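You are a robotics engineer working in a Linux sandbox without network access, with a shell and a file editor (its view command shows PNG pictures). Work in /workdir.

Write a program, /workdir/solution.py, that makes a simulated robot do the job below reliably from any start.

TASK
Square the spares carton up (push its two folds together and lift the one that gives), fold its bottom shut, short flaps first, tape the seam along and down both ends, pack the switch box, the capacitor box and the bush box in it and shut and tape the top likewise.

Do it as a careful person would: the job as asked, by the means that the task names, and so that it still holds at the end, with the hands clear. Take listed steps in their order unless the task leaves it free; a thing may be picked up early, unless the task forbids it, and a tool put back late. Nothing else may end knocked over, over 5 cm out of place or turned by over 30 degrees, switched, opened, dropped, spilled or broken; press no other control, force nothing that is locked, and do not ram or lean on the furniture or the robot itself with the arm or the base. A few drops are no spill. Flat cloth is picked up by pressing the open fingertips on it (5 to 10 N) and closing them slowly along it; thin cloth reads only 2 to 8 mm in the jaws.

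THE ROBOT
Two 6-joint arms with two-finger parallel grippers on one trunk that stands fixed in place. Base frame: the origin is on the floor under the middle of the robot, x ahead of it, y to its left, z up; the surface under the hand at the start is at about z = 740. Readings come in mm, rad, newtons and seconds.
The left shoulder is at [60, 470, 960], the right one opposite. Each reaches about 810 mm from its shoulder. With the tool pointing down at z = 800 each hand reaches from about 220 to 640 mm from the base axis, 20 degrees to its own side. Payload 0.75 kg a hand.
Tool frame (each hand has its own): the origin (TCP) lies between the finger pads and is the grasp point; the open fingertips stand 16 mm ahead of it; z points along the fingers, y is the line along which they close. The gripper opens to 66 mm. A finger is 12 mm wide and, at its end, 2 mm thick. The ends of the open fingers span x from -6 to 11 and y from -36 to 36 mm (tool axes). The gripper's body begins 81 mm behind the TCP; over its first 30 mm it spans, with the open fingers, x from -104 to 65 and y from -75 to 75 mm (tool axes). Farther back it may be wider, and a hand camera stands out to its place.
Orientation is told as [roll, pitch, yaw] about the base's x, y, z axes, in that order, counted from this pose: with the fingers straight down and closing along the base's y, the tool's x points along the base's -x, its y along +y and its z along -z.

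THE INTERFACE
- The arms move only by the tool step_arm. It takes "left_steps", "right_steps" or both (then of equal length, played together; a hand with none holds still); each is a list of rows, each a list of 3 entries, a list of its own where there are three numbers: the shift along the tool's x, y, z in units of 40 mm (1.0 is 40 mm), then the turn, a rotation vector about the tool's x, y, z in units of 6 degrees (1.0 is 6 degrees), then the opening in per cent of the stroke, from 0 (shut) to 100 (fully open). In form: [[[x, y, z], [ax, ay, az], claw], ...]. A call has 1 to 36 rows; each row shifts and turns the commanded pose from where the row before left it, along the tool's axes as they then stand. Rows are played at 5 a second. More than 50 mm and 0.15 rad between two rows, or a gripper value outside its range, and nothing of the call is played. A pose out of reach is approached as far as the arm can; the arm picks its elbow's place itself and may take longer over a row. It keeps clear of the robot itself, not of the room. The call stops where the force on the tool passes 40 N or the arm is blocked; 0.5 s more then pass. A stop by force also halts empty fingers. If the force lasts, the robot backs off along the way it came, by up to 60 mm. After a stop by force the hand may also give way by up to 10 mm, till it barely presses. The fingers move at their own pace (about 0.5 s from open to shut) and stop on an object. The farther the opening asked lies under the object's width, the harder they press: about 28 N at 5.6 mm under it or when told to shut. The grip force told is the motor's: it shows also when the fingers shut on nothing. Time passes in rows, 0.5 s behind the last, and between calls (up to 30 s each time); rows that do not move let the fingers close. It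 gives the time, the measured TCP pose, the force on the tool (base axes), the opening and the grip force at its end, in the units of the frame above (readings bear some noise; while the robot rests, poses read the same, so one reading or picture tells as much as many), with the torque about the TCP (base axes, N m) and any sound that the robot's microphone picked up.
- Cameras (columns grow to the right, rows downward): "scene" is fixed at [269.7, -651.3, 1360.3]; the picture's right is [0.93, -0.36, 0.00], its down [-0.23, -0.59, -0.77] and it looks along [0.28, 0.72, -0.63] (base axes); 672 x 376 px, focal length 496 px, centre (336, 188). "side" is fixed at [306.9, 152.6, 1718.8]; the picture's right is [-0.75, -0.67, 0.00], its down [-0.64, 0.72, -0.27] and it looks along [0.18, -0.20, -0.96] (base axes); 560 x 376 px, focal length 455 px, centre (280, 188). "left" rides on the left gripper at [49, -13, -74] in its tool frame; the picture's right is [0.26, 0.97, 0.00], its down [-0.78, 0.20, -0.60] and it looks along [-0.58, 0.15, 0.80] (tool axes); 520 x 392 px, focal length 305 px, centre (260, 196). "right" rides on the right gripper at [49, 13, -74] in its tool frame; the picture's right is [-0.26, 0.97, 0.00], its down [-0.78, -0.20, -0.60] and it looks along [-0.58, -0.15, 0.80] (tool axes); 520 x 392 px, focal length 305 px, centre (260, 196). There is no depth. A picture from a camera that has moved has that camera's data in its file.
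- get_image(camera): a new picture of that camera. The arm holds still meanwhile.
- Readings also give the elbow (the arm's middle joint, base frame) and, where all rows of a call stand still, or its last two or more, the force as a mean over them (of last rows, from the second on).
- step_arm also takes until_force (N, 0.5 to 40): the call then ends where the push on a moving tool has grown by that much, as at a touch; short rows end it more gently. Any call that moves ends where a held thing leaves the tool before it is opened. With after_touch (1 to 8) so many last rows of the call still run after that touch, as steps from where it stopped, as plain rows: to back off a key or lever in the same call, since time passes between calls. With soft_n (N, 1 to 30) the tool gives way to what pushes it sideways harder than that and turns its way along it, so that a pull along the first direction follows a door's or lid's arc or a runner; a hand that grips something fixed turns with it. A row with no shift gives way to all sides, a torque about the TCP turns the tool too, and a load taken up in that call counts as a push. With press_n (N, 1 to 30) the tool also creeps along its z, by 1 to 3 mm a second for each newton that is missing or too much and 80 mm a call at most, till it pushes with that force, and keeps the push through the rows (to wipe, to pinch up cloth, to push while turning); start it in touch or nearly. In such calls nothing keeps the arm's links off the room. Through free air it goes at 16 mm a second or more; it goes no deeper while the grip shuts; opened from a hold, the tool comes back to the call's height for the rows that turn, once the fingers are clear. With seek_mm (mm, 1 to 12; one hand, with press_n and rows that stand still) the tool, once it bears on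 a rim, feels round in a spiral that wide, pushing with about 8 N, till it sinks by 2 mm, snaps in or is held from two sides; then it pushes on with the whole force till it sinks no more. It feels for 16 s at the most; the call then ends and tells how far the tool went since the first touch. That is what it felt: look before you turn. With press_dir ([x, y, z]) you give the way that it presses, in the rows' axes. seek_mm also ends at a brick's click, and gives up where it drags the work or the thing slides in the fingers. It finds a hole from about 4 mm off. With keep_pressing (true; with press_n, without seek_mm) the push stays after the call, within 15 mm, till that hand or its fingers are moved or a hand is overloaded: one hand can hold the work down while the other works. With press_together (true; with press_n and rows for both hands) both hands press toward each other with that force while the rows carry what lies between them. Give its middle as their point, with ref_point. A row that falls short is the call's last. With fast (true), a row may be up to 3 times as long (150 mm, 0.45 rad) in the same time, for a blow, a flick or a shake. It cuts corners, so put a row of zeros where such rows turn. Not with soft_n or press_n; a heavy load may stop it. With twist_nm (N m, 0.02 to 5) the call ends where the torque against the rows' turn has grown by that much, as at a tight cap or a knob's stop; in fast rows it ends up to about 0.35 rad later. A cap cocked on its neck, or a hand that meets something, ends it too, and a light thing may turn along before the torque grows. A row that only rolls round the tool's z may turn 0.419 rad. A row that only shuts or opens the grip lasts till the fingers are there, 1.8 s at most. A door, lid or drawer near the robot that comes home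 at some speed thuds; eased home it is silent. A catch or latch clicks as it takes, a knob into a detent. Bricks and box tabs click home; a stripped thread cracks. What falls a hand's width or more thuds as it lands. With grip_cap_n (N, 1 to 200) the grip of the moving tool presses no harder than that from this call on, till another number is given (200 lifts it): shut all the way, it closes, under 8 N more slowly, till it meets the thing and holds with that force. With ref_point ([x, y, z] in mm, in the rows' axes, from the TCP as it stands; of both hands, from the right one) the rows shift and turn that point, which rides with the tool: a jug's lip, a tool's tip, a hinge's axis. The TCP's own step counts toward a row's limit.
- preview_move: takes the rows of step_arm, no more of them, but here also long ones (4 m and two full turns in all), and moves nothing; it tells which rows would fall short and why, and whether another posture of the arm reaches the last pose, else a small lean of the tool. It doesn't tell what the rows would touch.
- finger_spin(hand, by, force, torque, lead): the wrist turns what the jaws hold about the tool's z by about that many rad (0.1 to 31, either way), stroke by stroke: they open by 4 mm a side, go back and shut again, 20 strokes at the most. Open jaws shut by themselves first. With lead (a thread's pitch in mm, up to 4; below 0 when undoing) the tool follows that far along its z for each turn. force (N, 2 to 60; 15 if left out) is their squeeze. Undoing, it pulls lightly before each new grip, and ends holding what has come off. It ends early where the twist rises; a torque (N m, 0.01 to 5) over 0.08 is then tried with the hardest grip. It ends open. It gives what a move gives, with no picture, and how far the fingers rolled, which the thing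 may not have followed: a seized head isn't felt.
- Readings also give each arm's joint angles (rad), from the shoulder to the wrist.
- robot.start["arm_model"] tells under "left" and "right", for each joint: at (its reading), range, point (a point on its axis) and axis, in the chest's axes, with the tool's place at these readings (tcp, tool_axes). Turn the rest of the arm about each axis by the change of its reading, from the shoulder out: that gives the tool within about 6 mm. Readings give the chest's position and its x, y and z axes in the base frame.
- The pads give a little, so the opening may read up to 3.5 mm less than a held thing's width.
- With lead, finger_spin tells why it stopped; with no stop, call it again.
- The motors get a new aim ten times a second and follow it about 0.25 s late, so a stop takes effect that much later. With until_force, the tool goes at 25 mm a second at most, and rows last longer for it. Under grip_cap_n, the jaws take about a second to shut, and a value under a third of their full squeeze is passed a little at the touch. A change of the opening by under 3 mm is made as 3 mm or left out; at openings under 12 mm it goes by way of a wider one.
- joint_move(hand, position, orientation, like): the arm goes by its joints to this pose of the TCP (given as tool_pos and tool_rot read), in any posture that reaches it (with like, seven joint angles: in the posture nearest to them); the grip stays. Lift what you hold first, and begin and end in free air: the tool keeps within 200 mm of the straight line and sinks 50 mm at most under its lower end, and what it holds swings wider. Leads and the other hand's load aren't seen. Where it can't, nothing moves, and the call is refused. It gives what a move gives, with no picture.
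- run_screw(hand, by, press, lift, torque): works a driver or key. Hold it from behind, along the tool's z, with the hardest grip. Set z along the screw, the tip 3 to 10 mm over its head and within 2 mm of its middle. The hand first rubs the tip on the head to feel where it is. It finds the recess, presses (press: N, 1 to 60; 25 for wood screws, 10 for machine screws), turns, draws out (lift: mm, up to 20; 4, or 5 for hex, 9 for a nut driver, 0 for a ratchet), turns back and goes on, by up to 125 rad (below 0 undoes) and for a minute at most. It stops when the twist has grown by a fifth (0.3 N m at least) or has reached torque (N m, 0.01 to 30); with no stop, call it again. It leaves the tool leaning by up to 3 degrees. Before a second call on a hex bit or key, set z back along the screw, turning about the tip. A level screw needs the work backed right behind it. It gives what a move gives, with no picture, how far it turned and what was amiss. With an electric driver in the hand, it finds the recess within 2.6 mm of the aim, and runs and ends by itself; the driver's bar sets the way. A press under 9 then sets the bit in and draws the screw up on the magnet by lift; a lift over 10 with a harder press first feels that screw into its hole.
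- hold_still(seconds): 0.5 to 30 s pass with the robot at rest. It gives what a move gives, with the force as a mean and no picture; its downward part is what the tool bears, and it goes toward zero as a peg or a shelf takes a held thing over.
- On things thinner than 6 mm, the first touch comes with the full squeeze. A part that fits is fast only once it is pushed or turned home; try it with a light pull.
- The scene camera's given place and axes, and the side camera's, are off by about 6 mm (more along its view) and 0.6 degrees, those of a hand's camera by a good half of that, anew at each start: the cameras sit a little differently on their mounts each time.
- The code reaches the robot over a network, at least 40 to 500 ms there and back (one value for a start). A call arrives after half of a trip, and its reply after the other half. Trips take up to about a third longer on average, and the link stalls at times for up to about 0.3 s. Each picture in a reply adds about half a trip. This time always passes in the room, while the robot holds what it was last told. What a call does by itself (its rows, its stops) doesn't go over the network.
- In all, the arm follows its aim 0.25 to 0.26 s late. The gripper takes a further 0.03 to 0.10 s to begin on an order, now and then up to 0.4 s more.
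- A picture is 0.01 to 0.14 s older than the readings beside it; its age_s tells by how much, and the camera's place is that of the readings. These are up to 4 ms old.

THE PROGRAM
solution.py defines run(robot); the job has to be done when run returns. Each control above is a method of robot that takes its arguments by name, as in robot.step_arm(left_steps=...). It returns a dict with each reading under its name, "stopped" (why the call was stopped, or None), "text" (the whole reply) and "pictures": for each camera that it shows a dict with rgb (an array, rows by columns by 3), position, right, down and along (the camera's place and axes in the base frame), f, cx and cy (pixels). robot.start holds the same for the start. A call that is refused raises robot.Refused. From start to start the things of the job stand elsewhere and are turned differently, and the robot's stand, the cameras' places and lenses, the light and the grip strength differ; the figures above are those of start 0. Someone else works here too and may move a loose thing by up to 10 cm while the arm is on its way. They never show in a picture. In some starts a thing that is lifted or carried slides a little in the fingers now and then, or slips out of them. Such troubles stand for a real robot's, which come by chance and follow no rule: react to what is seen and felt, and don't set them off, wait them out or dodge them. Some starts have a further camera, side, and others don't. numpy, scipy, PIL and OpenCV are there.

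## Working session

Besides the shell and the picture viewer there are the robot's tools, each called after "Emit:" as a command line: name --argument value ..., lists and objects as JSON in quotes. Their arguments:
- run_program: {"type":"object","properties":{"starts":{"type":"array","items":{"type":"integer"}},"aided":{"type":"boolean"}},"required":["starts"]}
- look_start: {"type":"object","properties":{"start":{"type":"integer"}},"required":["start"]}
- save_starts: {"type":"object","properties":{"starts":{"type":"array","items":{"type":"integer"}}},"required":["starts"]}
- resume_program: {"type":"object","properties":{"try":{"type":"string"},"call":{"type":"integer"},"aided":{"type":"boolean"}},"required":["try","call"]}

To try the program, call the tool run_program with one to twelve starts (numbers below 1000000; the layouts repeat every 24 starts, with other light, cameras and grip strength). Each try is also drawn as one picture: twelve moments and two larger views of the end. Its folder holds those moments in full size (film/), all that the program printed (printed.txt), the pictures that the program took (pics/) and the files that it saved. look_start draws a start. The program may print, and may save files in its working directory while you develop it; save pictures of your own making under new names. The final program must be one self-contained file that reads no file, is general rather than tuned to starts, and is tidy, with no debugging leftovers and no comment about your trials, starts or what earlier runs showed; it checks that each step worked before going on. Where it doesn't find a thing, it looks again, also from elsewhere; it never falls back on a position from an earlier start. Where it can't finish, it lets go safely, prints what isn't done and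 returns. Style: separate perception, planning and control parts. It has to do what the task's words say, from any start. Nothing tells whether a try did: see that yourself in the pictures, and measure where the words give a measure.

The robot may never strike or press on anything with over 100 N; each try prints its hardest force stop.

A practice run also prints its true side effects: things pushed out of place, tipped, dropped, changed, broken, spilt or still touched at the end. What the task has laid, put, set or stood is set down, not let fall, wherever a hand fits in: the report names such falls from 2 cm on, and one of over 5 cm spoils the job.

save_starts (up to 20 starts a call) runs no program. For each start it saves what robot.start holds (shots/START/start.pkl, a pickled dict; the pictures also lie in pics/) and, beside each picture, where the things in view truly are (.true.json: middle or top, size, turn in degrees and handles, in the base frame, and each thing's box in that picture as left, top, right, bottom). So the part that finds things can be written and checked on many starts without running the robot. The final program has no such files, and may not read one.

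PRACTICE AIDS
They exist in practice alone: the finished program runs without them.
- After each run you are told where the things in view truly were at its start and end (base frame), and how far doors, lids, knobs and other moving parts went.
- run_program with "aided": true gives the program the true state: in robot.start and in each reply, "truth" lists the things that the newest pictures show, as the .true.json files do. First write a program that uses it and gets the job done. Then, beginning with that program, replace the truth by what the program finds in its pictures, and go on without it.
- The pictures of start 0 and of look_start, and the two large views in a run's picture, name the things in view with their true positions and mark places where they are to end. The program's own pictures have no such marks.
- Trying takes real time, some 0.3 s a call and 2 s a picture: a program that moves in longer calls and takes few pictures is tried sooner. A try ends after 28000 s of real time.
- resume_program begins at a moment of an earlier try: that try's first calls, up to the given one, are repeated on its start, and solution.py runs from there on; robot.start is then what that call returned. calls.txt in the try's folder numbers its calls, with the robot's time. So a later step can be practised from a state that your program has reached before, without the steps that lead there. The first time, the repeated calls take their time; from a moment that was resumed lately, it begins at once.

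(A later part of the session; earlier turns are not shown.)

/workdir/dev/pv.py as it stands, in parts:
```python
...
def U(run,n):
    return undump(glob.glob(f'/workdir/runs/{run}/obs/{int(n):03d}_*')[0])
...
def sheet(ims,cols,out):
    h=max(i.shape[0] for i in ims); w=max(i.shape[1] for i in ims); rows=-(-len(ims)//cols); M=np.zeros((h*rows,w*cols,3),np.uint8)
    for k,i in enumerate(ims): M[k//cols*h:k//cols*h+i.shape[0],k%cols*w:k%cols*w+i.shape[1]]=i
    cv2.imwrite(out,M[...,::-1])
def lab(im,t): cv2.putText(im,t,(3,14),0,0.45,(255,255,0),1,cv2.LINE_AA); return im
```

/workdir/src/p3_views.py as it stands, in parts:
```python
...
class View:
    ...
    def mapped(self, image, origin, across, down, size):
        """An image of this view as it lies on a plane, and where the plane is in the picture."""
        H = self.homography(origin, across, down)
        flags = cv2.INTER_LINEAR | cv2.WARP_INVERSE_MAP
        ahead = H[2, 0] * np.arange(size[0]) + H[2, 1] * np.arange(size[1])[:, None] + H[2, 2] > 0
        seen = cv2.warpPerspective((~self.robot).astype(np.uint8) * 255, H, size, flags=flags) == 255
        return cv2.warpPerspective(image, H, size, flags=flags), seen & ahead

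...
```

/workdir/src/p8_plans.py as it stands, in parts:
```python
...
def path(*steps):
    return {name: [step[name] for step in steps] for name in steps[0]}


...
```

```bash
cd /workdir; cat src/p6_things.py src/p7_eyes.py src/p7b_scene.py
```

```text
Kind = namedtuple("Kind", "name size hues saturation")
BOXES = (Kind("switch box", (80, 46, 36), (95, 175), 0.3), Kind("capacitor box", (70, 42, 34), (200, 245), 0.45),
         Kind("bush box", (60, 40, 30), (37, 62), 0.55))
TRAY = Kind("tray", (270, 130, 12), None, None)


class Box:
    """A small box that stands upright: the middle of its labelled top, and the bearing of its long side."""

    LABEL_SHARES = [[0.87], [0.68]]

    def __init__(self, kind, top, yaw, likeness=1.0):
        self.kind, self.top, self.yaw, self.likeness = kind, top, yaw, likeness

    @classmethod
    def tray_under(cls, boxes):
        places = np.array([box.top[:2] for box in boxes])
        row = np.linalg.svd(places - places.mean(axis=0))[2][0]
        return cls(TRAY, vec(*places.mean(axis=0), TABLE + TRAY.size[2]), bearing(row))

    def block(self):
        return Block(self.top - self.kind.size[2] / 2 * Z, turn(Z, self.yaw), vec(*self.kind.size) / 2 + 3)

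    def edges(self, eye):
        sides = (turn(Z, self.yaw) * self.kind.size * (1, 1, -1)).T
        corner, faces, (long, short) = self.top - (sides[0] + sides[1]) / 2, [], sides[:2] * self.LABEL_SHARES
        segments = [(self.top + (sense * b - a) / 2, a) for a, b in ((long, short), (short, long)) for sense in (1, -1)]
        for run, a, b in (np.roll(sides, i, axis=0) for i in range(3)):
            segments += [(corner + start, run) for start in (0, a, b, a + b)]
            faces += [(corner + start, a, b) for start in (0, run)]
        points, tangents = outline(np.array(segments), 5)
        return points, tangents, unhidden(points, eye, np.array(faces))

    @classmethod
    def find(cls, kind, views, around, reach):
        """The box of that kind that stands at the level of `around`, within reach of it."""
        def silhouette(view):
            mask = cv2.morphologyEx(np.uint8(view.coloured(kind.hues, kind.saturation)), cv2.MORPH_CLOSE, np.ones((3, 3)))
            for contour in cv2.findContours(mask, cv2.RETR_EXTERNAL, cv2.CHAIN_APPROX_SIMPLE)[0]:
                cv2.fillConvexPoly(mask, cv2.convexHull(contour), 1)
            return mask

        def made(values):
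            return cls(kind, values[:3], values[3])

        (length, width, height), (x, y) = kind.size, grid(66, 48)
        marks = (np.abs(x) < length / 2 + 3) & (np.abs(y) < width / 2 + 3)
        place, _, alike = best_match(views, silhouette, marks, around + height / 2 * Z, reach, range(0, 180, 15), 3)
        rough = placings([cls(kind, place + height / 2 * Z, yaw) for yaw in range(0, 180, 8)], views, 24, 2.5, 3)
        box = max((fitted(made, np.r_[box.top + shift, box.yaw], (8, 8, 1.5, 10), views, (3, 2, 2)) for box, shift in rough),
                  key=lambda box: merit(box, views, 1.5))
        box.likeness = min(likeness(box, views), alike / 2)
        return box


class Gun:
    """The tape gun. Its origin is the roller's middle; x runs from the handle to it, z along it, y to the blade."""

    ROLL, HANDLE = vec(-105, 60, 0), vec(-233, 33.5, 0)
    GRIP, MASS_CENTRE = vec(-187, 33.5, -8), vec(-115, 40, 0)
    LYING_HEIGHT, WEIGHT, GIVE = TABLE + 29, 3.8, 0.0053
    BALLS = ((ROLL, 60), (vec(-20, 10, 0), 38), (vec(-60, 15, 0), 35), (vec(-235, 33, 0), 24), (vec(-280, 33, 0), 24))

    def __init__(self, origin, frame, likeness=1.0):
        self.origin, self.frame, self.likeness = origin, frame, likeness

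    def at(self, points):
        return self.origin + points @ self.frame.T

    def moved(self, p, R):
        """This gun, given in the axes of a hand that is at this pose, in the base's."""
        return Gun(p + R @ self.origin, R @ self.frame, self.likeness)

    def within(self, p, R):
        """This gun in the axes of a hand that is at this pose."""
        return Gun(R.T @ (self.origin - p), R.T @ self.frame, self.likeness)

    def pried(self, push, sense=1):
        """The gun as it yields in the jaws to its weight and the roller's push; with sense -1, before it does."""
        grip, axis = self.at(self.GRIP), self.frame[:, 2]
        torque = np.cross(push, self.origin - grip) + np.cross(self.WEIGHT * Z, self.at(self.MASS_CENTRE) - grip)
        R = turn(axis, sense * self.GIVE * (torque @ axis))
        return Gun(grip + R @ (self.origin - grip), R @ self.frame, self.likeness)

    def block(self):
        return Block(self.at(vec(-141, 50.5, 0)), self.frame, vec(154, 63, 29))

    def load(self):
        return Load([(*self.at(centre), radius) for centre, radius in self.BALLS], self.WEIGHT,
                    self.at(self.MASS_CENTRE), self.origin)

    def edges(self, eye):
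        """The rims of the roll, its hub and the roller, and the outlines of the roll and the rounded handle."""
        eye, parts = (eye - self.origin) @ self.frame, []
        for centre, radius, face, count in ((self.ROLL, 53.8, 24, 48), (self.ROLL, 53.8, -24, 48),
                                            (self.ROLL, 37.6, 24.4, 36), (np.zeros(3), 12, 24, 8)):
            angles = np.arange(count) * 360 / count
            out = np.column_stack([cos(angles), sin(angles), np.zeros(count)])
            points = centre + radius * out + face * Z
            facing = (0 < face < eye[2]) | (((eye - points) * out).sum(axis=1) > 0) & (radius > 50)
            parts.append((points, np.cross(Z, out), facing))
        for centre, half, rounding, run, count in ((self.ROLL, vec(0, 0, 22), 53.8, Z, 7),
                                                   (self.HANDLE, vec(54, 4.8, 10.9), 5.7, X, 24)):
            for sense in (1, -1):
                middle = centre
                for _ in range(3):
                    sight = (eye - middle) * (1 - run)
                    slant = np.clip(rounding / np.linalg.norm(sight), 0, 1)
                    out = slant * unit(sight) + sense * np.sqrt(1 - slant ** 2) * unit(np.cross(run, sight))
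                    middle = centre + np.sign(out) * half * (1 - run)
                points = middle + rounding * out + np.linspace(-1, 1, count)[:, None] * half * run
                parts.append((points, np.tile(run, (count, 1)), np.ones(count, bool)))
        points, tangents, facing = map(np.concatenate, zip(*parts))
        return self.at(points), tangents @ self.frame.T, facing

    def fitted(self, views, doubts, slacks):
        """Doubts: of the shifts along its axes, and of its turns about them at the grip."""
        def made(values):
            frame = self.frame @ from_rotvec(np.radians(values[3:]))
            return Gun(self.at(self.GRIP + values[:3]) - frame @ self.GRIP, frame)

        gun = fitted(made, np.zeros(6), doubts, views, slacks)
        gun.likeness = likeness(gun, views)
        return gun

    def depth_in_cloth(self, views):
        """How far the lying gun's roller stands inside the outline of any cloth on the table; below 0 it is outside."""
        corner = vec(*self.origin[:2] - 80, TABLE + 2)
        cloth = sum(view.mapped(np.float32(view.coloured((70, 320), 0.25)), corner, X, Y, (160, 160))[0] for view in views)
        spots = cv2.findNonZero(cv2.morphologyEx(np.uint8(cloth > 0.5), cv2.MORPH_OPEN, np.ones((9, 9))))
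        return -80 if spots is None else cv2.pointPolygonTest(cv2.convexHull(spots), (80, 80), True)

    @classmethod
    def find(cls, views, around, reach):
        """The gun that lies on the table, by its red hub and handle."""
        def by_colour(some, saturation):
            hub, yaw, alike = best_match(some, lambda view: view.coloured((-20, 15), saturation), marks,
                                         vec(*around[:2], cls.LYING_HEIGHT + 20), reach, range(-180, 180, 4), 3)
            frame = turn(Z, yaw)
            gun = cls(hub - 20 * Z - frame @ cls.ROLL, frame).fitted(views, (10, 10, 0, 0, 0, 5), (6, 4, 3, 2, 2))
            gun.likeness = min(gun.likeness, alike / 2)
            return gun

        x, y = grid(210, 62)
        marks = (np.hypot(x, y) < 37) | (x > -189) & (x < -67) & (np.abs(y + 26.5) < 12)
        return max(by_colour(views, 0.4), by_colour(views, 0.24), by_colour(views[-1:], 0.4), key=lambda gun: gun.likeness)
class Eyes:
    """Takes pictures from suitable places and keeps the calibration."""

    SURVEY = [(0.60, 0.71, 0.85, 0.70, 1.77, 0.62), (0.26, 0.34, 2.01, 1.62, 0.77, 1.71),
              (0.26, -0.04, 2.34, 1.09, 1.19, -0.36), (1.49, 0.11, 2.09, -0.96, 1.25, -0.25),
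              (1.33, 0.10, 2.39, -2.22, 0.59, -1.78), (0.64, 0.72, 0.79, -0.06, 1.46, -2.56),
              (0.60, 0.74, 0.97, 0.12, 1.49, -1.69)]

    def __init__(self, control, pictures):
        self.control, self.calibration = control, None
        self.fixed = {name: vec(*picture["position"]) for name, picture in pictures.items() if name not in control.hands}

    def view(self, camera):
        view = View(camera, self.control.picture(camera), self.control.hands.get(camera))
        return view.correct(self.calibration.errors(camera)) if self.calibration else view

    def views(self, hands=("left", "right")):
        return [self.view(camera) for camera in (*self.fixed, *hands)]

    def viewpoints(self, hand, target, toward):
        """Poses from which the hand sees the target, with their costs and the balls that cover the arm there.

        Those are cheap that look from `toward` and hide little from the fixed cameras."""
        spots = target + [(x, y, 0) for x in (-90, 0, 90) for y in (-130, 0, 130)]
        options = []
        for azimuth, (lean, distance) in product((0, 30, 55, -25, -45), ((0, 330), (15, 380), (28, 430))):
            R = turn(Z, hand.side * azimuth) @ leaning(hand.side, lean)
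            p = target - R @ ((CAMERA_PLACE + distance * CAMERA_AIM) * (1, hand.side, 1))
            q = hand.arm.postures(p, R)[0]
            centres, radii = hand.balls(q)
            clearance = min((distance_to(block, centres) - radii).min() for block in self.control.obstacles())
            if hand.arm.room(q) < 0.1 or clearance < 20:
                continue
            cost = 0.001 * abs(azimuth - 20) + 0.004 * lean + 5 * toward @ R @ CAMERA_AIM
            for name, place in self.fixed.items():
                rays = (spots - place) / np.linalg.norm(spots - place, axis=1)[:, None]
                aside = np.linalg.norm(np.cross(rays[:, None], centres - place), axis=2) - radii
                cost += (1 if name == "scene" else 0.4) * (aside.min(axis=1) < 15).mean()
            options.append((cost, Goal(p, R, FULL_GAP), centres, radii))
        if not options:
            raise Trouble("there is no place to look from")
        return sorted(options, key=lambda option: option[0])

    def look_at(self, target, choice=0, toward=np.zeros(3)):
        """With both hands; the left one is rather on the side of `toward`, the right one opposite."""
        def cost(pair):
            (cost_a, _, *balls_a), (cost_b, _, *balls_b) = pair
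            return cost_a + cost_b + max(35 - apart(*balls_a, *balls_b), 0)

        options = [self.viewpoints(hand, target, hand.side * toward) for hand in self.control.hands.values()]
        pair = min(product(*[each[min(choice, len(each) // 2):] for each in options]), key=cost)
        self.control.swing({name: option[1] for name, option in zip(self.control.hands, pair)})
        return self.views()

    def look_down(self, targets):
        """Each of these hands from above at its own target."""
        self.control.swing({name: self.viewpoints(self.control.hands[name], target, Z)[0][1]
                            for name, target in targets.items()})
        return self.views(targets)

    def survey(self):
        """Calibrates arms and cameras on the table top. Gives the pictures that show its middle and its sides."""
        views = []
        for joints in self.SURVEY:
            self.control.swing({name: Goal(*hand.arm.pose(vec(*joints)), FULL_GAP)
                                for name, hand in self.control.hands.items()}, rest=3)
            views += [self.view(name) for name in self.control.hands]
        sides = self.look_down({"left": vec(450, 270, TABLE), "right": vec(450, -350, TABLE)})
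        middle = self.look_at(vec(430, -40, TABLE))
        calibration = Calibration(views + sides[-2:] + middle)
        calibration.solve(any_level, (20, 8, 3, 1.5, 1, 0.7))
        if calibration.solve(FlatCarton.find(views + middle).level, (1.5, 1, 0.7, 0.7)) > 1.5:
            raise Trouble("the pictures do not agree with each other")
        self.calibration = calibration
        for name, hand in self.control.hands.items():
            hand.calibrate(calibration.errors(name)[6:])
        return middle, [view.correct(calibration.errors(view.camera)) for view in sides]
class Scene:
    """What is known of the things on the table, and the looks that keep it known."""

    ROOM = [block_between((245, -900, 700), (1000, 900, TABLE)), block_between((-400, -900, 700), (160, 900, 835)),
            block_between((615, -250, 700), (1000, 200, 1005))]
    SEARCH_PLACES = (vec(450, 270, TABLE), vec(400, 120, TABLE), vec(480, 400, TABLE))

    def __init__(self, control, eyes):
        self.control, self.eyes = control, eyes
        self.flat = self.carton = self.gun = self.held = self.tray = self.snag = None
        self.outcomes, self.boxes, self.packed, self.taped = [], {}, [], False

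    def obstacles(self):
        things = filter(None, (*self.boxes.values(), self.tray, not self.held and self.gun))
        return self.ROOM + [thing.block() for thing in things] + (self.carton.blocks() if self.carton else [])

    def clearance(self, goals):
        """The least gap between the hands at these goals and the things beside the carton."""
        gun, gaps = (self.gun.at(np.array([centre for centre, _ in Gun.BALLS])), vec(*[r for _, r in Gun.BALLS])), []
        for name, goal in goals.items():
            hand = self.control.hands[name]
            centres, radii = hand.balls(hand.arm.postures(goal.p, goal.R)[0], goal.gap)
            gaps += [(distance_to(thing.block(), centres) - radii).min() for thing in (self.tray, *self.boxes.values())]
            gaps.append(apart(centres, radii, *gun))
        return min(gaps)

    def survey(self):
        middle, sides = self.eyes.survey()
        self.flat = FlatCarton.find(middle)
        if self.flat.likeness < 0.68:
            self.look()
        self.find_gun(sides)
        for kind in BOXES:
            self.boxes[kind] = self.search("the " + kind.name, partial(Box.find, kind), "left", sides,
                                           vec(450, 250, TABLE + 4), 300)
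        self.tray = Box.tray_under(self.boxes.values())

    def find_gun(self, views):
        self.gun = self.search("the tape gun", Gun.find, "right", views, vec(450, -350, TABLE), 300)
        self.snag = self.gun.depth_in_cloth(views)

    def search(self, name, find, hand, views, around, reach):
        """Finds a thing in these views, or else looks for it from other places."""
        thing = find(views, around, reach)
        for place in (around, *(place * (1, self.control.hands[hand].side, 1) for place in self.SEARCH_PLACES)):
            if thing.likeness < 0.14:
                thing = find(self.eyes.look_down({hand: place}), place, 300)
        if thing.likeness < 0.14:
            raise Trouble(name + " is not to be found")
        return thing

    def expect(self, *cartons):
        """The carton is about to become one of these, unless it stays as it is."""
        self.outcomes = [*cartons, self.carton] if self.carton else list(cartons)

    def done(self):
        self.carton = self.outcomes[0]

    def look(self):
        """Finds the carton afresh, and sees whether a shut end is taped all along."""
        guesses = self.outcomes or ([self.carton] if self.carton else [])
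        target = guesses[0].centre if guesses else self.flat.middle
        toward = guesses[0].u if guesses and guesses[0].sealed else np.zeros(3)
        for choice in (0, 3, 7):
            views = self.eyes.look_at(target, choice, toward)
            if self.flat and (flat := FlatCarton.find(views)).likeness > 0.68:
                self.flat, self.carton, self.outcomes = flat, None, []
                return
            if guesses and (carton := Carton.find(views, guesses)).likeness > 0.14:
                self.flat, self.carton, self.outcomes = None, carton, []
                if carton.shear < 22:
                    self.flat, self.carton = FlatCarton(*carton.centre[:2], carton.yaw), None
                self.taped = carton.sealed and (self.taped or not carton.bare_spots(views))
                return
        raise Trouble("the carton is not to be seen as it should be")

    def confirm_flat(self):
        seen = FlatCarton.find(self.eyes.views())
        if seen.likeness > 0.6 and np.linalg.norm(seen.middle - self.flat.middle) + 3 * abs(seen.yaw - self.flat.yaw) > 9:
            raise Mishap("the carton was moved")

    def confirm_carton(self):
        views, carton = self.eyes.views(), self.carton
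        if likeness(carton, views) < 0.18:
            seen = Carton.find(views, [carton], flaps=False)
            if seen.offset(carton.x, carton.y, carton.yaw) > 9 and merit(seen, views) > merit(carton, views) + 12:
                raise Mishap("the carton was moved")

    def confirm_gun(self):
        before, place = self.gun, self.control.right.p
        self.gun = self.search("the tape gun", Gun.find, "right", self.eyes.views(["right"]), before.at(Gun.ROLL), 140)
        if np.linalg.norm(self.gun.at(Gun.GRIP) - before.at(Gun.GRIP)) + np.linalg.norm(self.control.right.p - place) > 15:
            raise Mishap("the tape gun was moved")

    def confirm_box(self, kind):
        before, place = self.boxes[kind], self.control.left.p
        self.boxes[kind] = box = self.search("the " + kind.name, partial(Box.find, kind), "left",
                                             [self.eyes.view("left")], before.top - kind.size[2] * Z, 120)
        if np.linalg.norm(box.top - before.top) + np.linalg.norm(self.control.left.p - place) > 12:
            raise Mishap(f"the {kind.name} was moved")

    def confirm_packed(self, kind):
        box = Box.find(kind, self.eyes.views(["left"]), self.carton.place + 6 * Z, 110)
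        if box.likeness < 0.1 or not self.carton.holds(box):
            raise Mishap(f"the {kind.name} is not in the carton")
        del self.boxes[kind]
        self.packed.append(box)

    def hold(self, held):
        self.held, self.control.right.load = held, held.load() if held else Load()

    def measure_grip(self):
        """Sees how the gun sits in the hand."""
        hand = self.control.right
        gun = self.held.moved(hand.p, hand.R).pried(np.zeros(3))
        gun = gun.fitted(self.eyes.views(), (8, 3, 6, 4, 6, 5), (10, 7, 5, 3, 2, 1.5))
        if gun.likeness < 0.14:
            raise Mishap("the tape gun has shifted in the hand")
        self.hold(gun.pried(np.zeros(3), -1).within(hand.p, hand.R))
```

```bash
cd /workdir; cat dev/job.py; tail -22 runs/075_start21/log.txt | cut -c1-220; ls runs/075_start22 runs/075_start22/*/ | head -80
```

```text
"""the real job with logging, dumps and resuming; the truth (if given) is only logged"""
from aid import *
import dbg,resource
class DEyes(Eyes):
    def view(s,camera):
        if DRY: return s.control.picture(camera)
        v=Eyes.view(s,camera); s.F=getattr(s,'F',set())|s.control.fresh; return v
    def views(s,hands=('left','right')):
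        s.F=set(); V=Eyes.views(s,hands); s.control.fresh=s.F
        fs=[f.function for f in __import__('inspect').stack()[1:6] if f.function not in('look_at','look_down','views','<genexpr>','<dictcomp>')]
        if s.calibration: dump(s.control,fs[0]+('_'+fs[1] if fs[0]=='confirm_carton' else ''),V)
        return V
class NB:
    def __init__(s,b): s.truth,s.fresh=b.truth,b.fresh
    def pic(s,*a): pass
class DScene(Scene):
    def survey(s):
        b=s.control
        if DRY:
            for j in s.eyes.SURVEY: b.swing({n:Goal(*h.arm.pose(vec(*j)),66) for n,h in b.hands.items()},rest=3)
            s.eyes.look_down({"left": vec(450, 270, TABLE), "right": vec(450, -350, TABLE)}); s.eyes.look_at(vec(430,-40,740))
            s.flat=true_flat(b); s.gun=lying_gun(b); s.snag=-20; s.boxes={k:true_box(b,k) for k in BOXES}; s.tray=Box.tray_under(s.boxes.values()); print('PLACES',flat_place(s),opening_place(s)); return
        sv=s.eyes.survey
        def survey():
            m,sd=sv(); f=FlatCarton.find(m); b.keep['cal']={n:s.eyes.calibration.errors(n) for n in s.eyes.calibration.slices}
            if 'spares carton' in b.truth:
                t=true_flat(b); a=f.yaw-t.yaw; A=turn(Z,a); b.keep['gauge']=(A,f.middle-A@t.middle,a); print('CAL gauge',f.middle-t.middle,round(a,1))
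                b.note(dict(truth=list(b.truth.values())))
            dump(b,'survey',m+sd); s.eyes.calibration=Cal(b.keep['cal']); return m,sd
        s.eyes.survey=survey; Scene.survey(s); del s.eyes.survey
        print('FLAT',I(s.flat.middle[:2]),round(s.flat.yaw,1),round(s.flat.likeness,2)); s.tell_gun(); [s.tell_box(k) for k in BOXES]; b.save(); print('PLACES',flat_place(s),opening_place(s))
    def tell_gun(s):
        g=s.gun; t='red tape gun' in s.control.truth and lying_gun(s.control)
        print('GUN',I(g.origin[:2]),round(bearing(g.frame[:,0]),1),round(g.likeness,2),'snag',s.snag and round(s.snag),*(['err',I((g.origin-t.origin)[:2])] if t else []))
    def tell_box(s,k,x=None):
        x=x or s.boxes[k]; t=k.name in s.control.truth and true_box(s.control,k)
        print('BOX',k.name,I(x.top),round(x.yaw),round(x.likeness,2),*(['err',I(x.top-t.top),round(wrap(x.yaw-t.yaw,180))] if t else []))
    def look(s):
        if DRY:
            if s.outcomes: s.carton,s.flat,s.outcomes=s.outcomes[0],None,[]; s.taped=s.carton.sealed
            elif s.flat: s.flat=FlatCarton(*flat_place(s)[:2],0)
            s.eyes.look_at(s.carton.centre if s.carton else s.flat.middle,0,s.carton.u if s.taped else 0*Z); return
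        Scene.look(s)
        if s.flat: print('SEE flat',I(s.flat.middle[:2]),round(s.flat.yaw,1),round(s.flat.likeness,2))
        else:
            c=s.carton; e=''
            try: t=true_carton(NB(s.control),c); e=f'err {I([c.x-t.x,c.y-t.y,c.yaw-t.yaw,c.shear-t.shear])} {I(np.subtract(c.flaps,t.flaps))}'
            except Exception: pass
            print('SEE',said(c),'closed'*bool(c.closed),'TAPED'*bool(s.taped),f'L{c.likeness:.2f}',e)
        s.control.save()
    def find_gun(s,V):
        if DRY: s.snag=-20; return
        Scene.find_gun(s,V); s.tell_gun()
    def confirm_flat(s): DRY or Scene.confirm_flat(s)
    def confirm_carton(s): DRY or Scene.confirm_carton(s)
    def confirm_gun(s):
        try: DRY or Scene.confirm_gun(s)
        finally: s.tell_gun()
    def confirm_box(s,k):
        try: DRY or Scene.confirm_box(s,k)
        finally: s.tell_box(k)
    def confirm_packed(s,k):
        if DRY: s.packed.append(s.boxes.pop(k)); return
        Scene.confirm_packed(s,k); s.tell_box(k,s.packed[-1])
    def measure_grip(s):
        if DRY: return
        Scene.measure_grip(s); g=gun_in_hand(42); print('GRIP',I(g.frame.T@(s.held.origin-g.origin)),I(np.degrees(rotvec(g.frame.T@s.held.frame))),round(s.held.likeness,2))
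class DWorker(Worker):
    def span(s):
        d=(372 if np.linalg.norm(s.control.right.push)<21.5 else 350) if DRY else Worker.span(s); print('span',round(d)); return d
def setup(robot,run=None,n=0):
    b=Control(robot,run,n)
    if not run: b.keep['fixed']={k:dict(position=v['position']) for k,v in robot.start['pictures'].items() if k not in os.environ.get('NOCAM','')}
    e=DEyes(b,b.keep['fixed']); S=DScene(b,e); b.job=S; b.obstacles=S.obstacles; W=DWorker(b,S)
    if run:
        e.calibration=Cal(b.keep['cal']); S.__dict__.update(b.keep.get('job',{})); S.boxes={k:Box(k,x.top,x.yaw) for k in BOXES for kk,x in S.boxes.items() if kk.name==k.name}; S.hold(S.held)
    return b,S,W
class Enough(Exception): pass
def go(robot,run=None,n=0,until=None,first=None):
    b,S,W=setup(robot,run,n); ns=dbg.next_step
    def step(scene,worker):
        x=ns(scene,worker)
        if x:
            print('STEP',x[0],'from call',b.n,f"t{b.r['t']:.0f}")
            if until and until(x[0],S): raise Enough
        return x
    dbg.next_step=step
    try:
        if not run: S.survey()
        if first: first(b,S,W)
        work_through(S,W); print('DONE',f"t{b.r['t']:.0f}")
    except Enough: pass
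    except Exception as e:
        print('FAILED',''.join(traceback.format_exception(e)[-6:]))
    print('CPU',round(time.process_time()),'MB',resource.getrusage(0).ru_maxrss//1024)
BOX capacitor box [369 282 778] 86 0.43 err [-1 -2 0] 0
BOX bush box [454 282 774] 90 0.45 err [-1 -2 0] 0
PLACES [400. -32. 740.] [453. -70. 740.]
#32 74s |r [645 -463 845] e[3 1 -2] F[-6 0 0] || [453 -32 717] y-0 w[100 -1 0] a2 B[0 0 0 -] T[0 0 0 -]
GUN [603 -434] -7.0 0.22 snag 13 err [-9 -6]
FAILED   File "/workdir/dev/job.py", line 90, in go
    if first: first(b,S,W)
              ~~~~~^^^^^^^
  File "solution.py", line 5, in first
    if S.snag>-12: W.free_gun()
                   ~~~~~~~~~~^^
  File "/workdir/src/p9_job.py", line 249, in free_gun
    self.scene.confirm_gun()
    ~~~~~~~~~~~~~~~~~~~~~~^^
  File "/workdir/dev/job.py", line 57, in confirm_gun
    try: DRY or Scene.confirm_gun(s)
                ~~~~~~~~~~~~~~~~~^^^
  File "/workdir/src/p7b_scene.py", line 93, in confirm_gun
    raise Mishap("the tape gun was moved")
dbg.Mishap: the tape gun was moved

CPU 42 MB 276
runs/075_start22:
calls.txt
film
film.png
log.txt
obs
pics
printed.txt
solution.py
st

runs/075_start22/film/:
00_0s.png
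01_14s.png
02_26s.png
03_39s.png
04_44s.png
05_79s.png
06_95s.png
07_106s.png
08_113s.png
09_120s.png
10_134s.png
11_135s.png

runs/075_start22/obs/:
031_survey.pkl
035_confirm_gun.pkl
043_free_gun.pkl
047_confirm_gun.pkl
056_first.pkl
065_first.pkl

runs/075_start22/pics/:
000_left.json
000_left.png
000_right.json
000_right.png
000_scene.json
000_scene.png
000_side.json
000_side.png
002_left.json
002_left.png
003_right.json
003_right.png
006_left.json
006_left.png
007_right.json
007_right.png
010_left.json
010_left.png
011_right.json
011_right.png
014_left.json
014_left.png
015_right.json
015_right.png
018_left.json
018_left.png
019_right.json
019_right.png
022_left.json
022_left.png
023_right.json
023_right.png
025_left.json
025_left.png
026_right.json
026_right.png
029_scene.json
029_scene.png
030_side.json
030_side.png
031_left.json
031_left.png
032_right.json
032_right.png
035_scene.json
035_scene.png
```

```bash
cd /workdir; sed -n '/^PLACES/,$p' runs/075_start22/log.txt | cut -c1-200; echo; sed -n '/^PLACES/,$p' runs/075_start0/log.txt | cut -c1-200; cat tools/crop.py; cat dev/vc.py | head -60
```

```text
PLACES [400. -32. 740.] [453. -70. 740.]
#32 80s |r [641 -472 847] e[4 0 0] F[-6 1 1] || [441 -50 724] y-19 w[88 -2 -48] a2 B[0 0 0 -0] T[- 0 0 -]
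GUN [600 -445] -8.0 0.26 snag 13 err [-9 -11]
#36 84s |r [633 -479 797] e[4 3 0] F[0 0 1] || [441 -50 724] y-19 w[88 -2 -48] a2 B[0 0 0 -0] T[- 0 0 -]
#37 87s |r [629 -478 761] e[3 4 -1] F[-4 1 16] || [441 -50 724] y-19 w[88 -2 -48] a2 B[0 0 0 -0] T[- 0 0 -]
#38 92s |r [613 -477 762] e[5 8 0] F[-6 2 13] || [441 -50 724] y-19 w[88 -2 -48] a2 B[0 0 0 -0] T[- 0 0 -]
#39 95s |r [618 -479 840] e[3 3 -7] F[2 0 -2] || [441 -50 724] y-19 w[88 -2 -48] a2 B[0 0 0 -0] T[- 0 0 -]
#40 98s |r [488 -481 954] e[2 -1 -6] F[5 1 0] || [441 -50 724] y-19 w[88 -2 -48] a2 B[0 0 0 -0] T[- 0 0 -]
GUN [581 -462] -10.8 0.33 snag 5 err [-1 -1]
#44 106s |r [404 -393 801] e[0 1 -5] F[-1 0 2] || [449 -54 734] y-8 w[98 -4 -22] a2 B[0 0 0 -0] T[- 0 0 -0]
GUN [581 -461] -10.6 0.3 snag 5 err [-2 -1]
#48 111s |r [406 -393 757] e[3 1 -4] F[-2 0 0] || [450 -46 732] y-9 w[98 1 -20] a2 B[0 0 0 -0] T[0 0 0 -]
#49 113s |r [408 -392 758] e[5 2 -3] F[-1 0 1] o24 || [450 -46 732] y-9 w[98 1 -20] a2 B[0 0 0 -0] T[0 0 0 -]
#50 116s |r [380 -390 801] e[1 0 -5] F[4 1 -8] o22 || [450 -46 732] y-9 w[98 1 -20] a2 B[0 0 0 -0] T[0 0 0 -]
#51 117s |r [380 -389 801] e[1 0 -5] F[2 0 -7] o22 || [450 -46 732] y-9 w[98 1 -20] a2 B[0 0 0 -0] T[0 0 0 -]
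#52 118s |r [374 -390 849] e[0 -1 -7] F[2 1 -8] o22 || [450 -46 732] y-9 w[98 1 -20] a2 B[0 0 0 -0] T[0 0 0 -]
#53 120s |r [346 -339 899] e[2 -1 -7] F[2 0 -9] o22 || [450 -46 732] y-9 w[98 1 -20] a2 B[0 0 0 -0] T[0 0 0 -]
#57 123s |r [393 -393 848] e[-1 -1 -8] F[-2 0 -2] o22 || [441 -50 724] y-19 w[88 -2 -48] a2 B[0 0 0 -0] T[- 0 0 -]
#58 124s |r [396 -391 792] e[2 1 -4] F[-2 -1 -2] o22 || [441 -50 724] y-19 w[88 -2 -48] a2 B[0 0 0 -0] T[- 0 0 -]
#59 127s |r [398 -389 759] e[5 3 -2] F[-2 0 0] o22 || [441 -50 724] y-19 w[88 -2 -48] a2 B[0 0 0 -0] T[- 0 0 -]
#60 128s |r [398 -389 758] e[5 3 -3] F[-1 -1 4] || [441 -50 724] y-19 w[88 -2 -48] a2 B[0 0 0 -0] T[- 0 0 -]
#61 130s |r [396 -392 807] e[2 0 -4] F[2 1 -2] || [441 -50 724] y-19 w[88 -2 -48] a2 B[0 0 0 -0] T[- 0 0 -]
#62 134s |r [458 -452 955] e[3 1 -4] F[-4 0 0] || [441 -50 724] y-19 w[88 -2 -48] a2 B[0 0 0 -0] T[- 0 0 -]
GUN [575 -452] -10.2 0.26 snag 59 err [-2 -2]
CPU 49 MB 276

PLACES [388. -40. 740.] [453. -85. 740.]
#32 74s |r [633 -456 846] e[1 1 -1] F[-6 0 0] || [382 -70 739] y-7 w[96 -22 17] a2 B[0 0 0 -] T[0 0 0 -0]
GUN [596 -429] -5.4 0.26 snag 5 err [-3 -6]
#36 78s |r [627 -463 797] e[2 4 0] F[0 1 1] || [383 -63 717] y-12 w[98 -21 0] a2 B[0 0 0 -] T[0 0 0 -]
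#37 81s |r [625 -464 763] e[3 3 1] F[-1 0 16] || [383 -63 717] y-12 w[98 -21 0] a2 B[0 0 0 -] T[0 0 0 -]
#38 85s |r [611 -461 763] e[4 7 1] F[-4 2 15] || [383 -63 717] y-12 w[98 -21 0] a2 B[0 0 0 -] T[0 0 0 -]
#39 88s |r [615 -464 842] e[1 2 -5] F[0 0 -2] || [383 -63 717] y-12 w[98 -21 0] a2 B[0 0 0 -] T[0 0 0 -]
#40 91s |r [528 -490 955] e[1 1 -5] F[6 0 0] || [383 -63 717] y-12 w[98 -21 0] a2 B[0 0 0 -] T[0 0 0 -]
GUN [566 -451] -15.3 0.26 snag -26 err [-5 -9]
#44 98s |r [392 -368 802] e[-2 2 -4] F[0 0 1] || [379 -82 743] y-17 w[97 -24 -10] a2 B[0 0 0 -0] T[- 0 - -0]
GUN [574 -441] -9.0 0.33 snag -26 err [4 1]
#48 102s |r [395 -377 758] e[0 2 -3] F[-2 0 3] || [378 -80 735] y-16 w[97 -23 -8] a2 B[0 0 0 -] T[- 0 0 -0]
#49 105s |r [395 -378 756] e[0 1 -5] F[-2 -1 1] o22 || [378 -80 735] y-16 w[97 -23 -8] a2 B[0 0 0 -] T[- 0 0 -0]
#50 107s |r [369 -373 802] e[-1 2 -4] F[1 1 -8] o22 || [378 -80 735] y-16 w[97 -23 -8] a2 B[0 0 0 -] T[- 0 0 -0]
#51 109s |r [370 -373 803] e[0 2 -3] F[1 0 -5] o22 || [378 -80 735] y-16 w[97 -23 -8] a2 B[0 0 0 -] T[- 0 0 -0]
#52 110s |r [365 -374 850] e[0 0 -6] F[2 1 -8] o22 || [378 -80 735] y-16 w[97 -23 -8] a2 B[0 0 0 -] T[- 0 0 -0]
#53 112s |r [335 -322 902] e[-1 2 -4] F[1 0 -7] o22 || [378 -80 735] y-16 w[97 -23 -8] a2 B[0 0 0 -] T[- 0 0 -0]
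#57 114s |r [383 -377 849] e[-2 0 -7] F[0 0 -2] o22 || [378 -80 735] y-16 w[97 -23 -8] a2 B[0 0 0 -] T[- 0 0 -0]
#58 115s |r [384 -375 792] e[-1 2 -4] F[-1 0 -2] o22 || [378 -80 735] y-16 w[97 -23 -8] a2 B[0 0 0 -] T[- 0 0 -0]
#59 118s |r [388 -375 760] e[3 2 -1] F[-2 0 0] o22 || [378 -80 735] y-16 w[97 -23 -8] a2 B[0 0 0 -] T[- 0 0 -0]
#60 119s |r [388 -376 759] e[2 2 -2] F[-1 0 1] || [378 -80 735] y-16 w[97 -23 -8] a2 B[0 0 0 -] T[- 0 0 -0]
#61 120s |r [385 -378 809] e[0 -1 -2] F[1 0 -2] || [378 -80 735] y-16 w[97 -23 -8] a2 B[0 0 0 -] T[- 0 0 -0]
#62 124s |r [545 -475 957] e[2 1 -2] F[-6 0 -2] || [382 -70 739] y-7 w[96 -22 17] a2 B[0 0 0 -] T[0 0 0 -0]
GUN [563 -444] -13.3 0.26 snag -28 err [-2 -7]
CPU 49 MB 275
"""crop.py regex x0 y0 x1 y1 scale cols [skip] -> view/a.png from the last run"""
import cv2,numpy as np,glob,sys,re,os
R=sorted(glob.glob('/workdir/runs/*/'))[-int(os.environ.get('K',1))]; a=sys.argv; x0,y0,x1,y1=map(int,a[2:6]); k=float(a[6]); n=int(a[7])
fs=[f for f in sorted(glob.glob(R+'pics/*.png')) if '/000_' not in f and re.search(a[1],os.path.basename(f))][int(a[8]) if len(a)>8 else 0:]
ims=[cv2.putText(cv2.resize(cv2.imread(f)[y0:y1,x0:x1],None,fx=k,fy=k,interpolation=cv2.INTER_CUBIC),os.path.basename(f)[:-4],(3,14),0,0.5,(0,255,255),1) for f in fs]
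while len(ims)%n: ims.append(ims[0]*0)
cv2.imwrite('/workdir/view/a.png',np.vstack([np.hstack(ims[i:i+n]) for i in range(0,len(ims),n)]))
import sys; sys.path.insert(0,'/workdir/dev')
from pv import *
def overlay(v,thing,sc,size,centre,col=(0,255,255)):
    im=cv2.resize(v.rgb,None,fx=sc,fy=sc,interpolation=cv2.INTER_CUBIC)
    for t,cl in zip(thing if isinstance(thing,list) else [thing],[col,(255,0,255),(0,255,0)]):
        for p in (v.project(visible(t,v)[0])+0.5)*sc-0.5: cv2.circle(im,tuple(np.round(np.clip(p,-999,2999)).astype(int).tolist()),1,cl,-1)
    return crop(im,v,centre[None],sc,size) if centre is not None else im
if __name__=='__main__':
    ims=[]
    for a in sys.argv[1:]:
        run,n=a.split(':'); d=U(run,n); c=tcarton(d); V=[v for v in d['views'] if v.camera not in os.environ.get('NO','')]; g=d['keep']['job']['carton']
        r=Carton.find(V,[g]); print(n,'true',c and said(c),'| guess',said(g),'| found',said(r),round(r.likeness,2),[round(merit(x,V)) for x in (c or g,g,r)])
        for v in V: ims.append(lab(overlay(v,r,1,(520,392),None if v.arm else r.centre),f'{n} {v.camera}'))
    sheet(ims,len(V),'/workdir/view/a.png')
```

View /workdir/runs/075_start22/film.png

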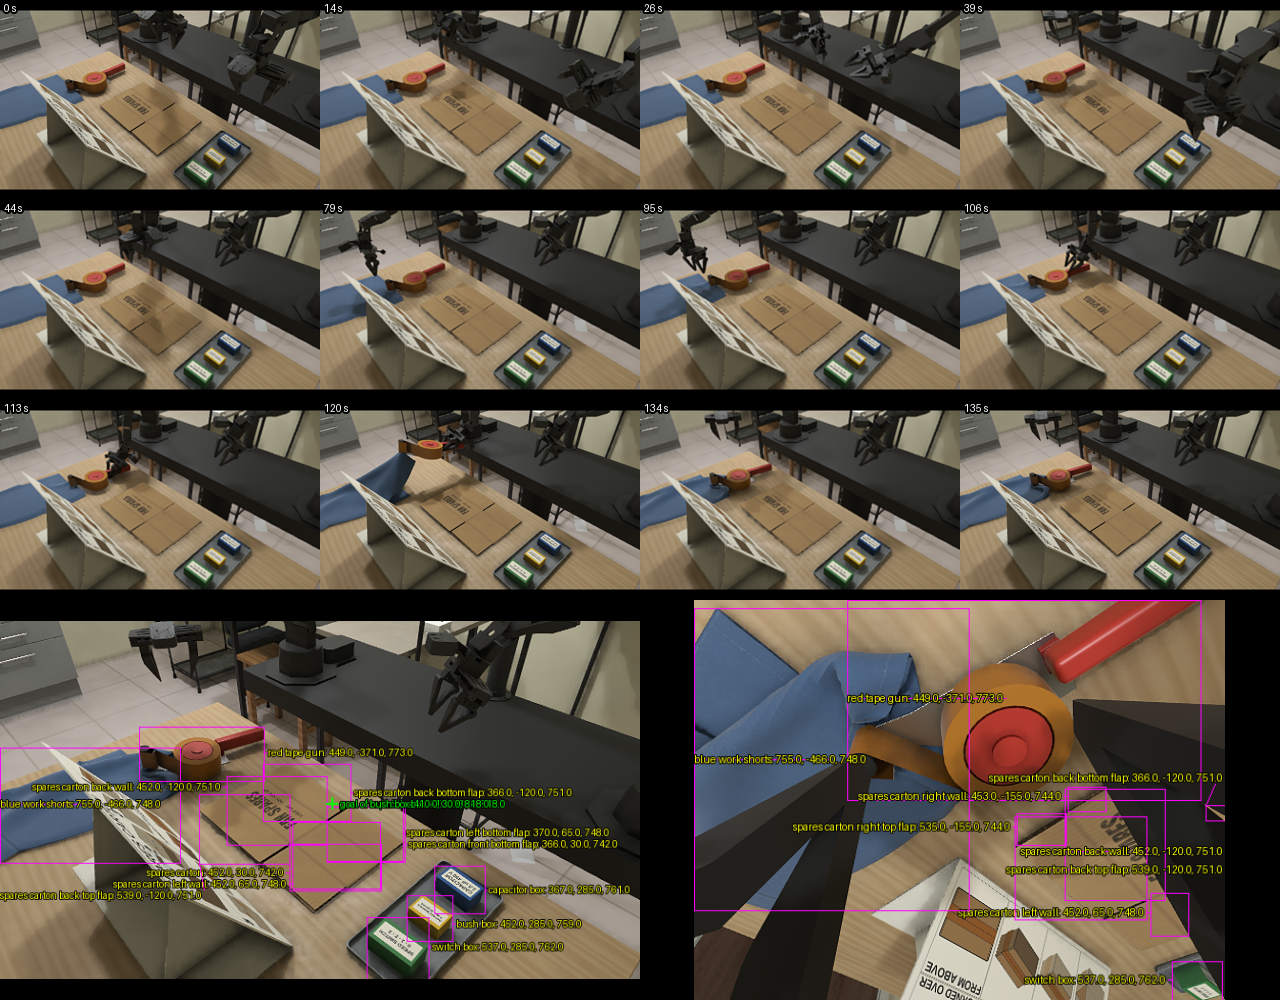

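```bash
cd /workdir; cat > dev/vs.py <<'E'
from vc import *
import glob,pickle
ims=[]
for a in sys.argv[1:]:
    for f in sorted(glob.glob(f'/workdir/runs/{a}/obs/*.pkl'))[:4]:
        n=os.path.basename(f)[:3]; d=U(a,n); v=[v for v in d['views'] if v.camera=='right'][-1]
        im=v.mapped(v.rgb,vec(500,-320,750),0.5*X,-0.5*Y,(400,440))[0]
        ims.append(lab(np.uint8(np.clip(im,0,255)),f'{a} {n}'))
sheet(ims,4,'/workdir/view/a.png')
E
cd dev; python3 vs.py 075_start22 075_start4 075_start0; sed -n 1,75p ../src/p3_views.py; cat pv.py
```

```text
# ---------------------------------------------------------------------------
# Perception: pictures, and where the cameras and the arms truly are.
# ---------------------------------------------------------------------------

TABLE = 740.0
EDGE_FLOOR = 0.038


class View:
    """One picture. `place` and `axes` (right, down, along) follow the calibration."""

    def __init__(self, camera, picture, hand=None):
        self.camera, self.rgb = camera, np.ascontiguousarray(picture["rgb"], np.uint8)
        self.f, self.centre = picture["f"], vec(picture["cx"], picture["cy"]) - 0.5
        self.place = vec(*picture["position"])
        self.axes = Rotation.from_matrix(np.transpose([picture[k] for k in ("right", "down", "along")])).as_matrix()
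        self.arm, self.slacks = hand and hand.arm, {}
        self.joints = hand and hand.read_joints
        p, R = self.arm.pose(self.joints) if hand else (np.zeros(3), np.eye(3))
        self.mounted = R.T @ (self.place - p), R.T @ self.axes

    def correct(self, errors):
        """Errors: shift and turn of the camera on its mount, then the offsets of its arm's joints."""
        p, R = self.arm.pose(self.joints + errors[6:]) if self.arm else (np.zeros(3), np.eye(3))
        self.place = p + R @ (self.mounted[0] + errors[:3])
        self.axes = R @ from_rotvec(errors[3:6]) @ self.mounted[1]
        return self

    def project(self, points):
        local = (points - self.place) @ self.axes
        return self.centre + self.f * local[..., :2] / np.maximum(local[..., 2:], 1)

    def rays(self, pixels):
        flat = (pixels - self.centre) / self.f
        return flat @ self.axes[:, :2].T + self.axes[:, 2]

    def on_level(self, pixels, z):
        rays = self.rays(pixels)
        return self.place + rays * (z - self.place[2]) / rays[..., 2:]

    def homography(self, origin, across, down):
        """From the pixels of a map, which lies at `origin` with these steps, to the picture's."""
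        K = np.array([[self.f, 0, self.centre[0]], [0, self.f, self.centre[1]], [0, 0, 1]])
        return K @ self.axes.T @ np.column_stack([across, down, origin - self.place])

    def mapped(self, image, origin, across, down, size):
        """An image of this view as it lies on a plane, and where the plane is in the picture."""
        H = self.homography(origin, across, down)
        flags = cv2.INTER_LINEAR | cv2.WARP_INVERSE_MAP
        ahead = H[2, 0] * np.arange(size[0]) + H[2, 1] * np.arange(size[1])[:, None] + H[2, 2] > 0
        seen = cv2.warpPerspective((~self.robot).astype(np.uint8) * 255, H, size, flags=flags) == 255
        return cv2.warpPerspective(image, H, size, flags=flags), seen & ahead

    @cached_property
    def robot(self):
        """Where the picture shows large dark grey parts."""
        smooth = cv2.GaussianBlur(self.rgb, (0, 0), 1).astype(float)
        top, low = smooth.max(axis=2), smooth.min(axis=2)
        dark = ((top - low < 0.27 * top + 4) & (top < 110) | (top < 32)).astype(np.uint8)
        size = 9 if self.arm else 5
        return cv2.dilate(cv2.morphologyEx(dark, cv2.MORPH_OPEN, np.ones((size, size))), np.ones((7, 7))) > 0

    @cached_property
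    def edges(self):
        """For each of twelve directions, how surely an edge runs that way through each pixel (0 to 1)."""
        image, (x, y) = np.log(self.rgb.astype(np.float32) + 14), np.meshgrid(*[np.arange(-5.0, 6)] * 2)
        energy = []
        for angle in range(0, 180, 15):
            along, across = x * cos(angle) + y * sin(angle), y * cos(angle) - x * sin(angle)
            kernel = across * np.exp(-along ** 2 / 15 - across ** 2 / 1.8)
            kernel[np.abs(kernel) < 0.03] = 0
            energy.append(cv2.transform(cv2.filter2D(image, -1, kernel / (kernel * across).sum()) ** 2, np.ones((1, 3))))
        return np.array(energy) / (cv2.dilate(np.max(energy, axis=0), np.ones((5, 5))) + EDGE_FLOOR ** 2)

    def evidence(self, slack):
"""perception viewer helpers"""
import sys; sys.path.insert(0,'/workdir/dev')
from aid import *
import builtins; print=builtins.print
class B_:
    def __init__(s,d): s.truth=d['alltruth']; s.fresh=set(d['truth'])
    def pic(s,*a): pass
def tcarton(d):
    g=d['keep']['job']['carton']
    try: return true_carton(B_(d),g)
    except Exception as e: return None
def U(run,n):
    return undump(glob.glob(f'/workdir/runs/{run}/obs/{int(n):03d}_*')[0])
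def draw(v,segs,scale=2,col=(0,255,255),im=None):
    if im is None: im=cv2.resize(v.rgb,None,fx=scale,fy=scale,interpolation=cv2.INTER_CUBIC)
    for a,b in segs:
        P=(v.project(np.linspace(a,b,2))+0.5)*scale-0.5
        cv2.line(im,*[tuple(np.round(np.clip(p,-9000,9000)*16).astype(int).tolist()) for p in P],col,1,cv2.LINE_AA,4)
    return im
def csegs(c):
    S=[]
    for _,o,a,b in c.panels(): S+=[(o,o+a),(o+a,o+a+b),(o+a+b,o+b),(o+b,o)]
    return S
def crop(im,v,pts,scale,size):
    c=v.project(pts).mean(0)*scale; M=np.array([[1,0,size[0]/2-c[0]],[0,1,size[1]/2-c[1]]]).round()
    return cv2.warpAffine(im,M,size)
def sheet(ims,cols,out):
    h=max(i.shape[0] for i in ims); w=max(i.shape[1] for i in ims); rows=-(-len(ims)//cols); M=np.zeros((h*rows,w*cols,3),np.uint8)
    for k,i in enumerate(ims): M[k//cols*h:k//cols*h+i.shape[0],k%cols*w:k%cols*w+i.shape[1]]=i
    cv2.imwrite(out,M[...,::-1])
def lab(im,t): cv2.putText(im,t,(3,14),0,0.45,(255,255,0),1,cv2.LINE_AA); return im
```

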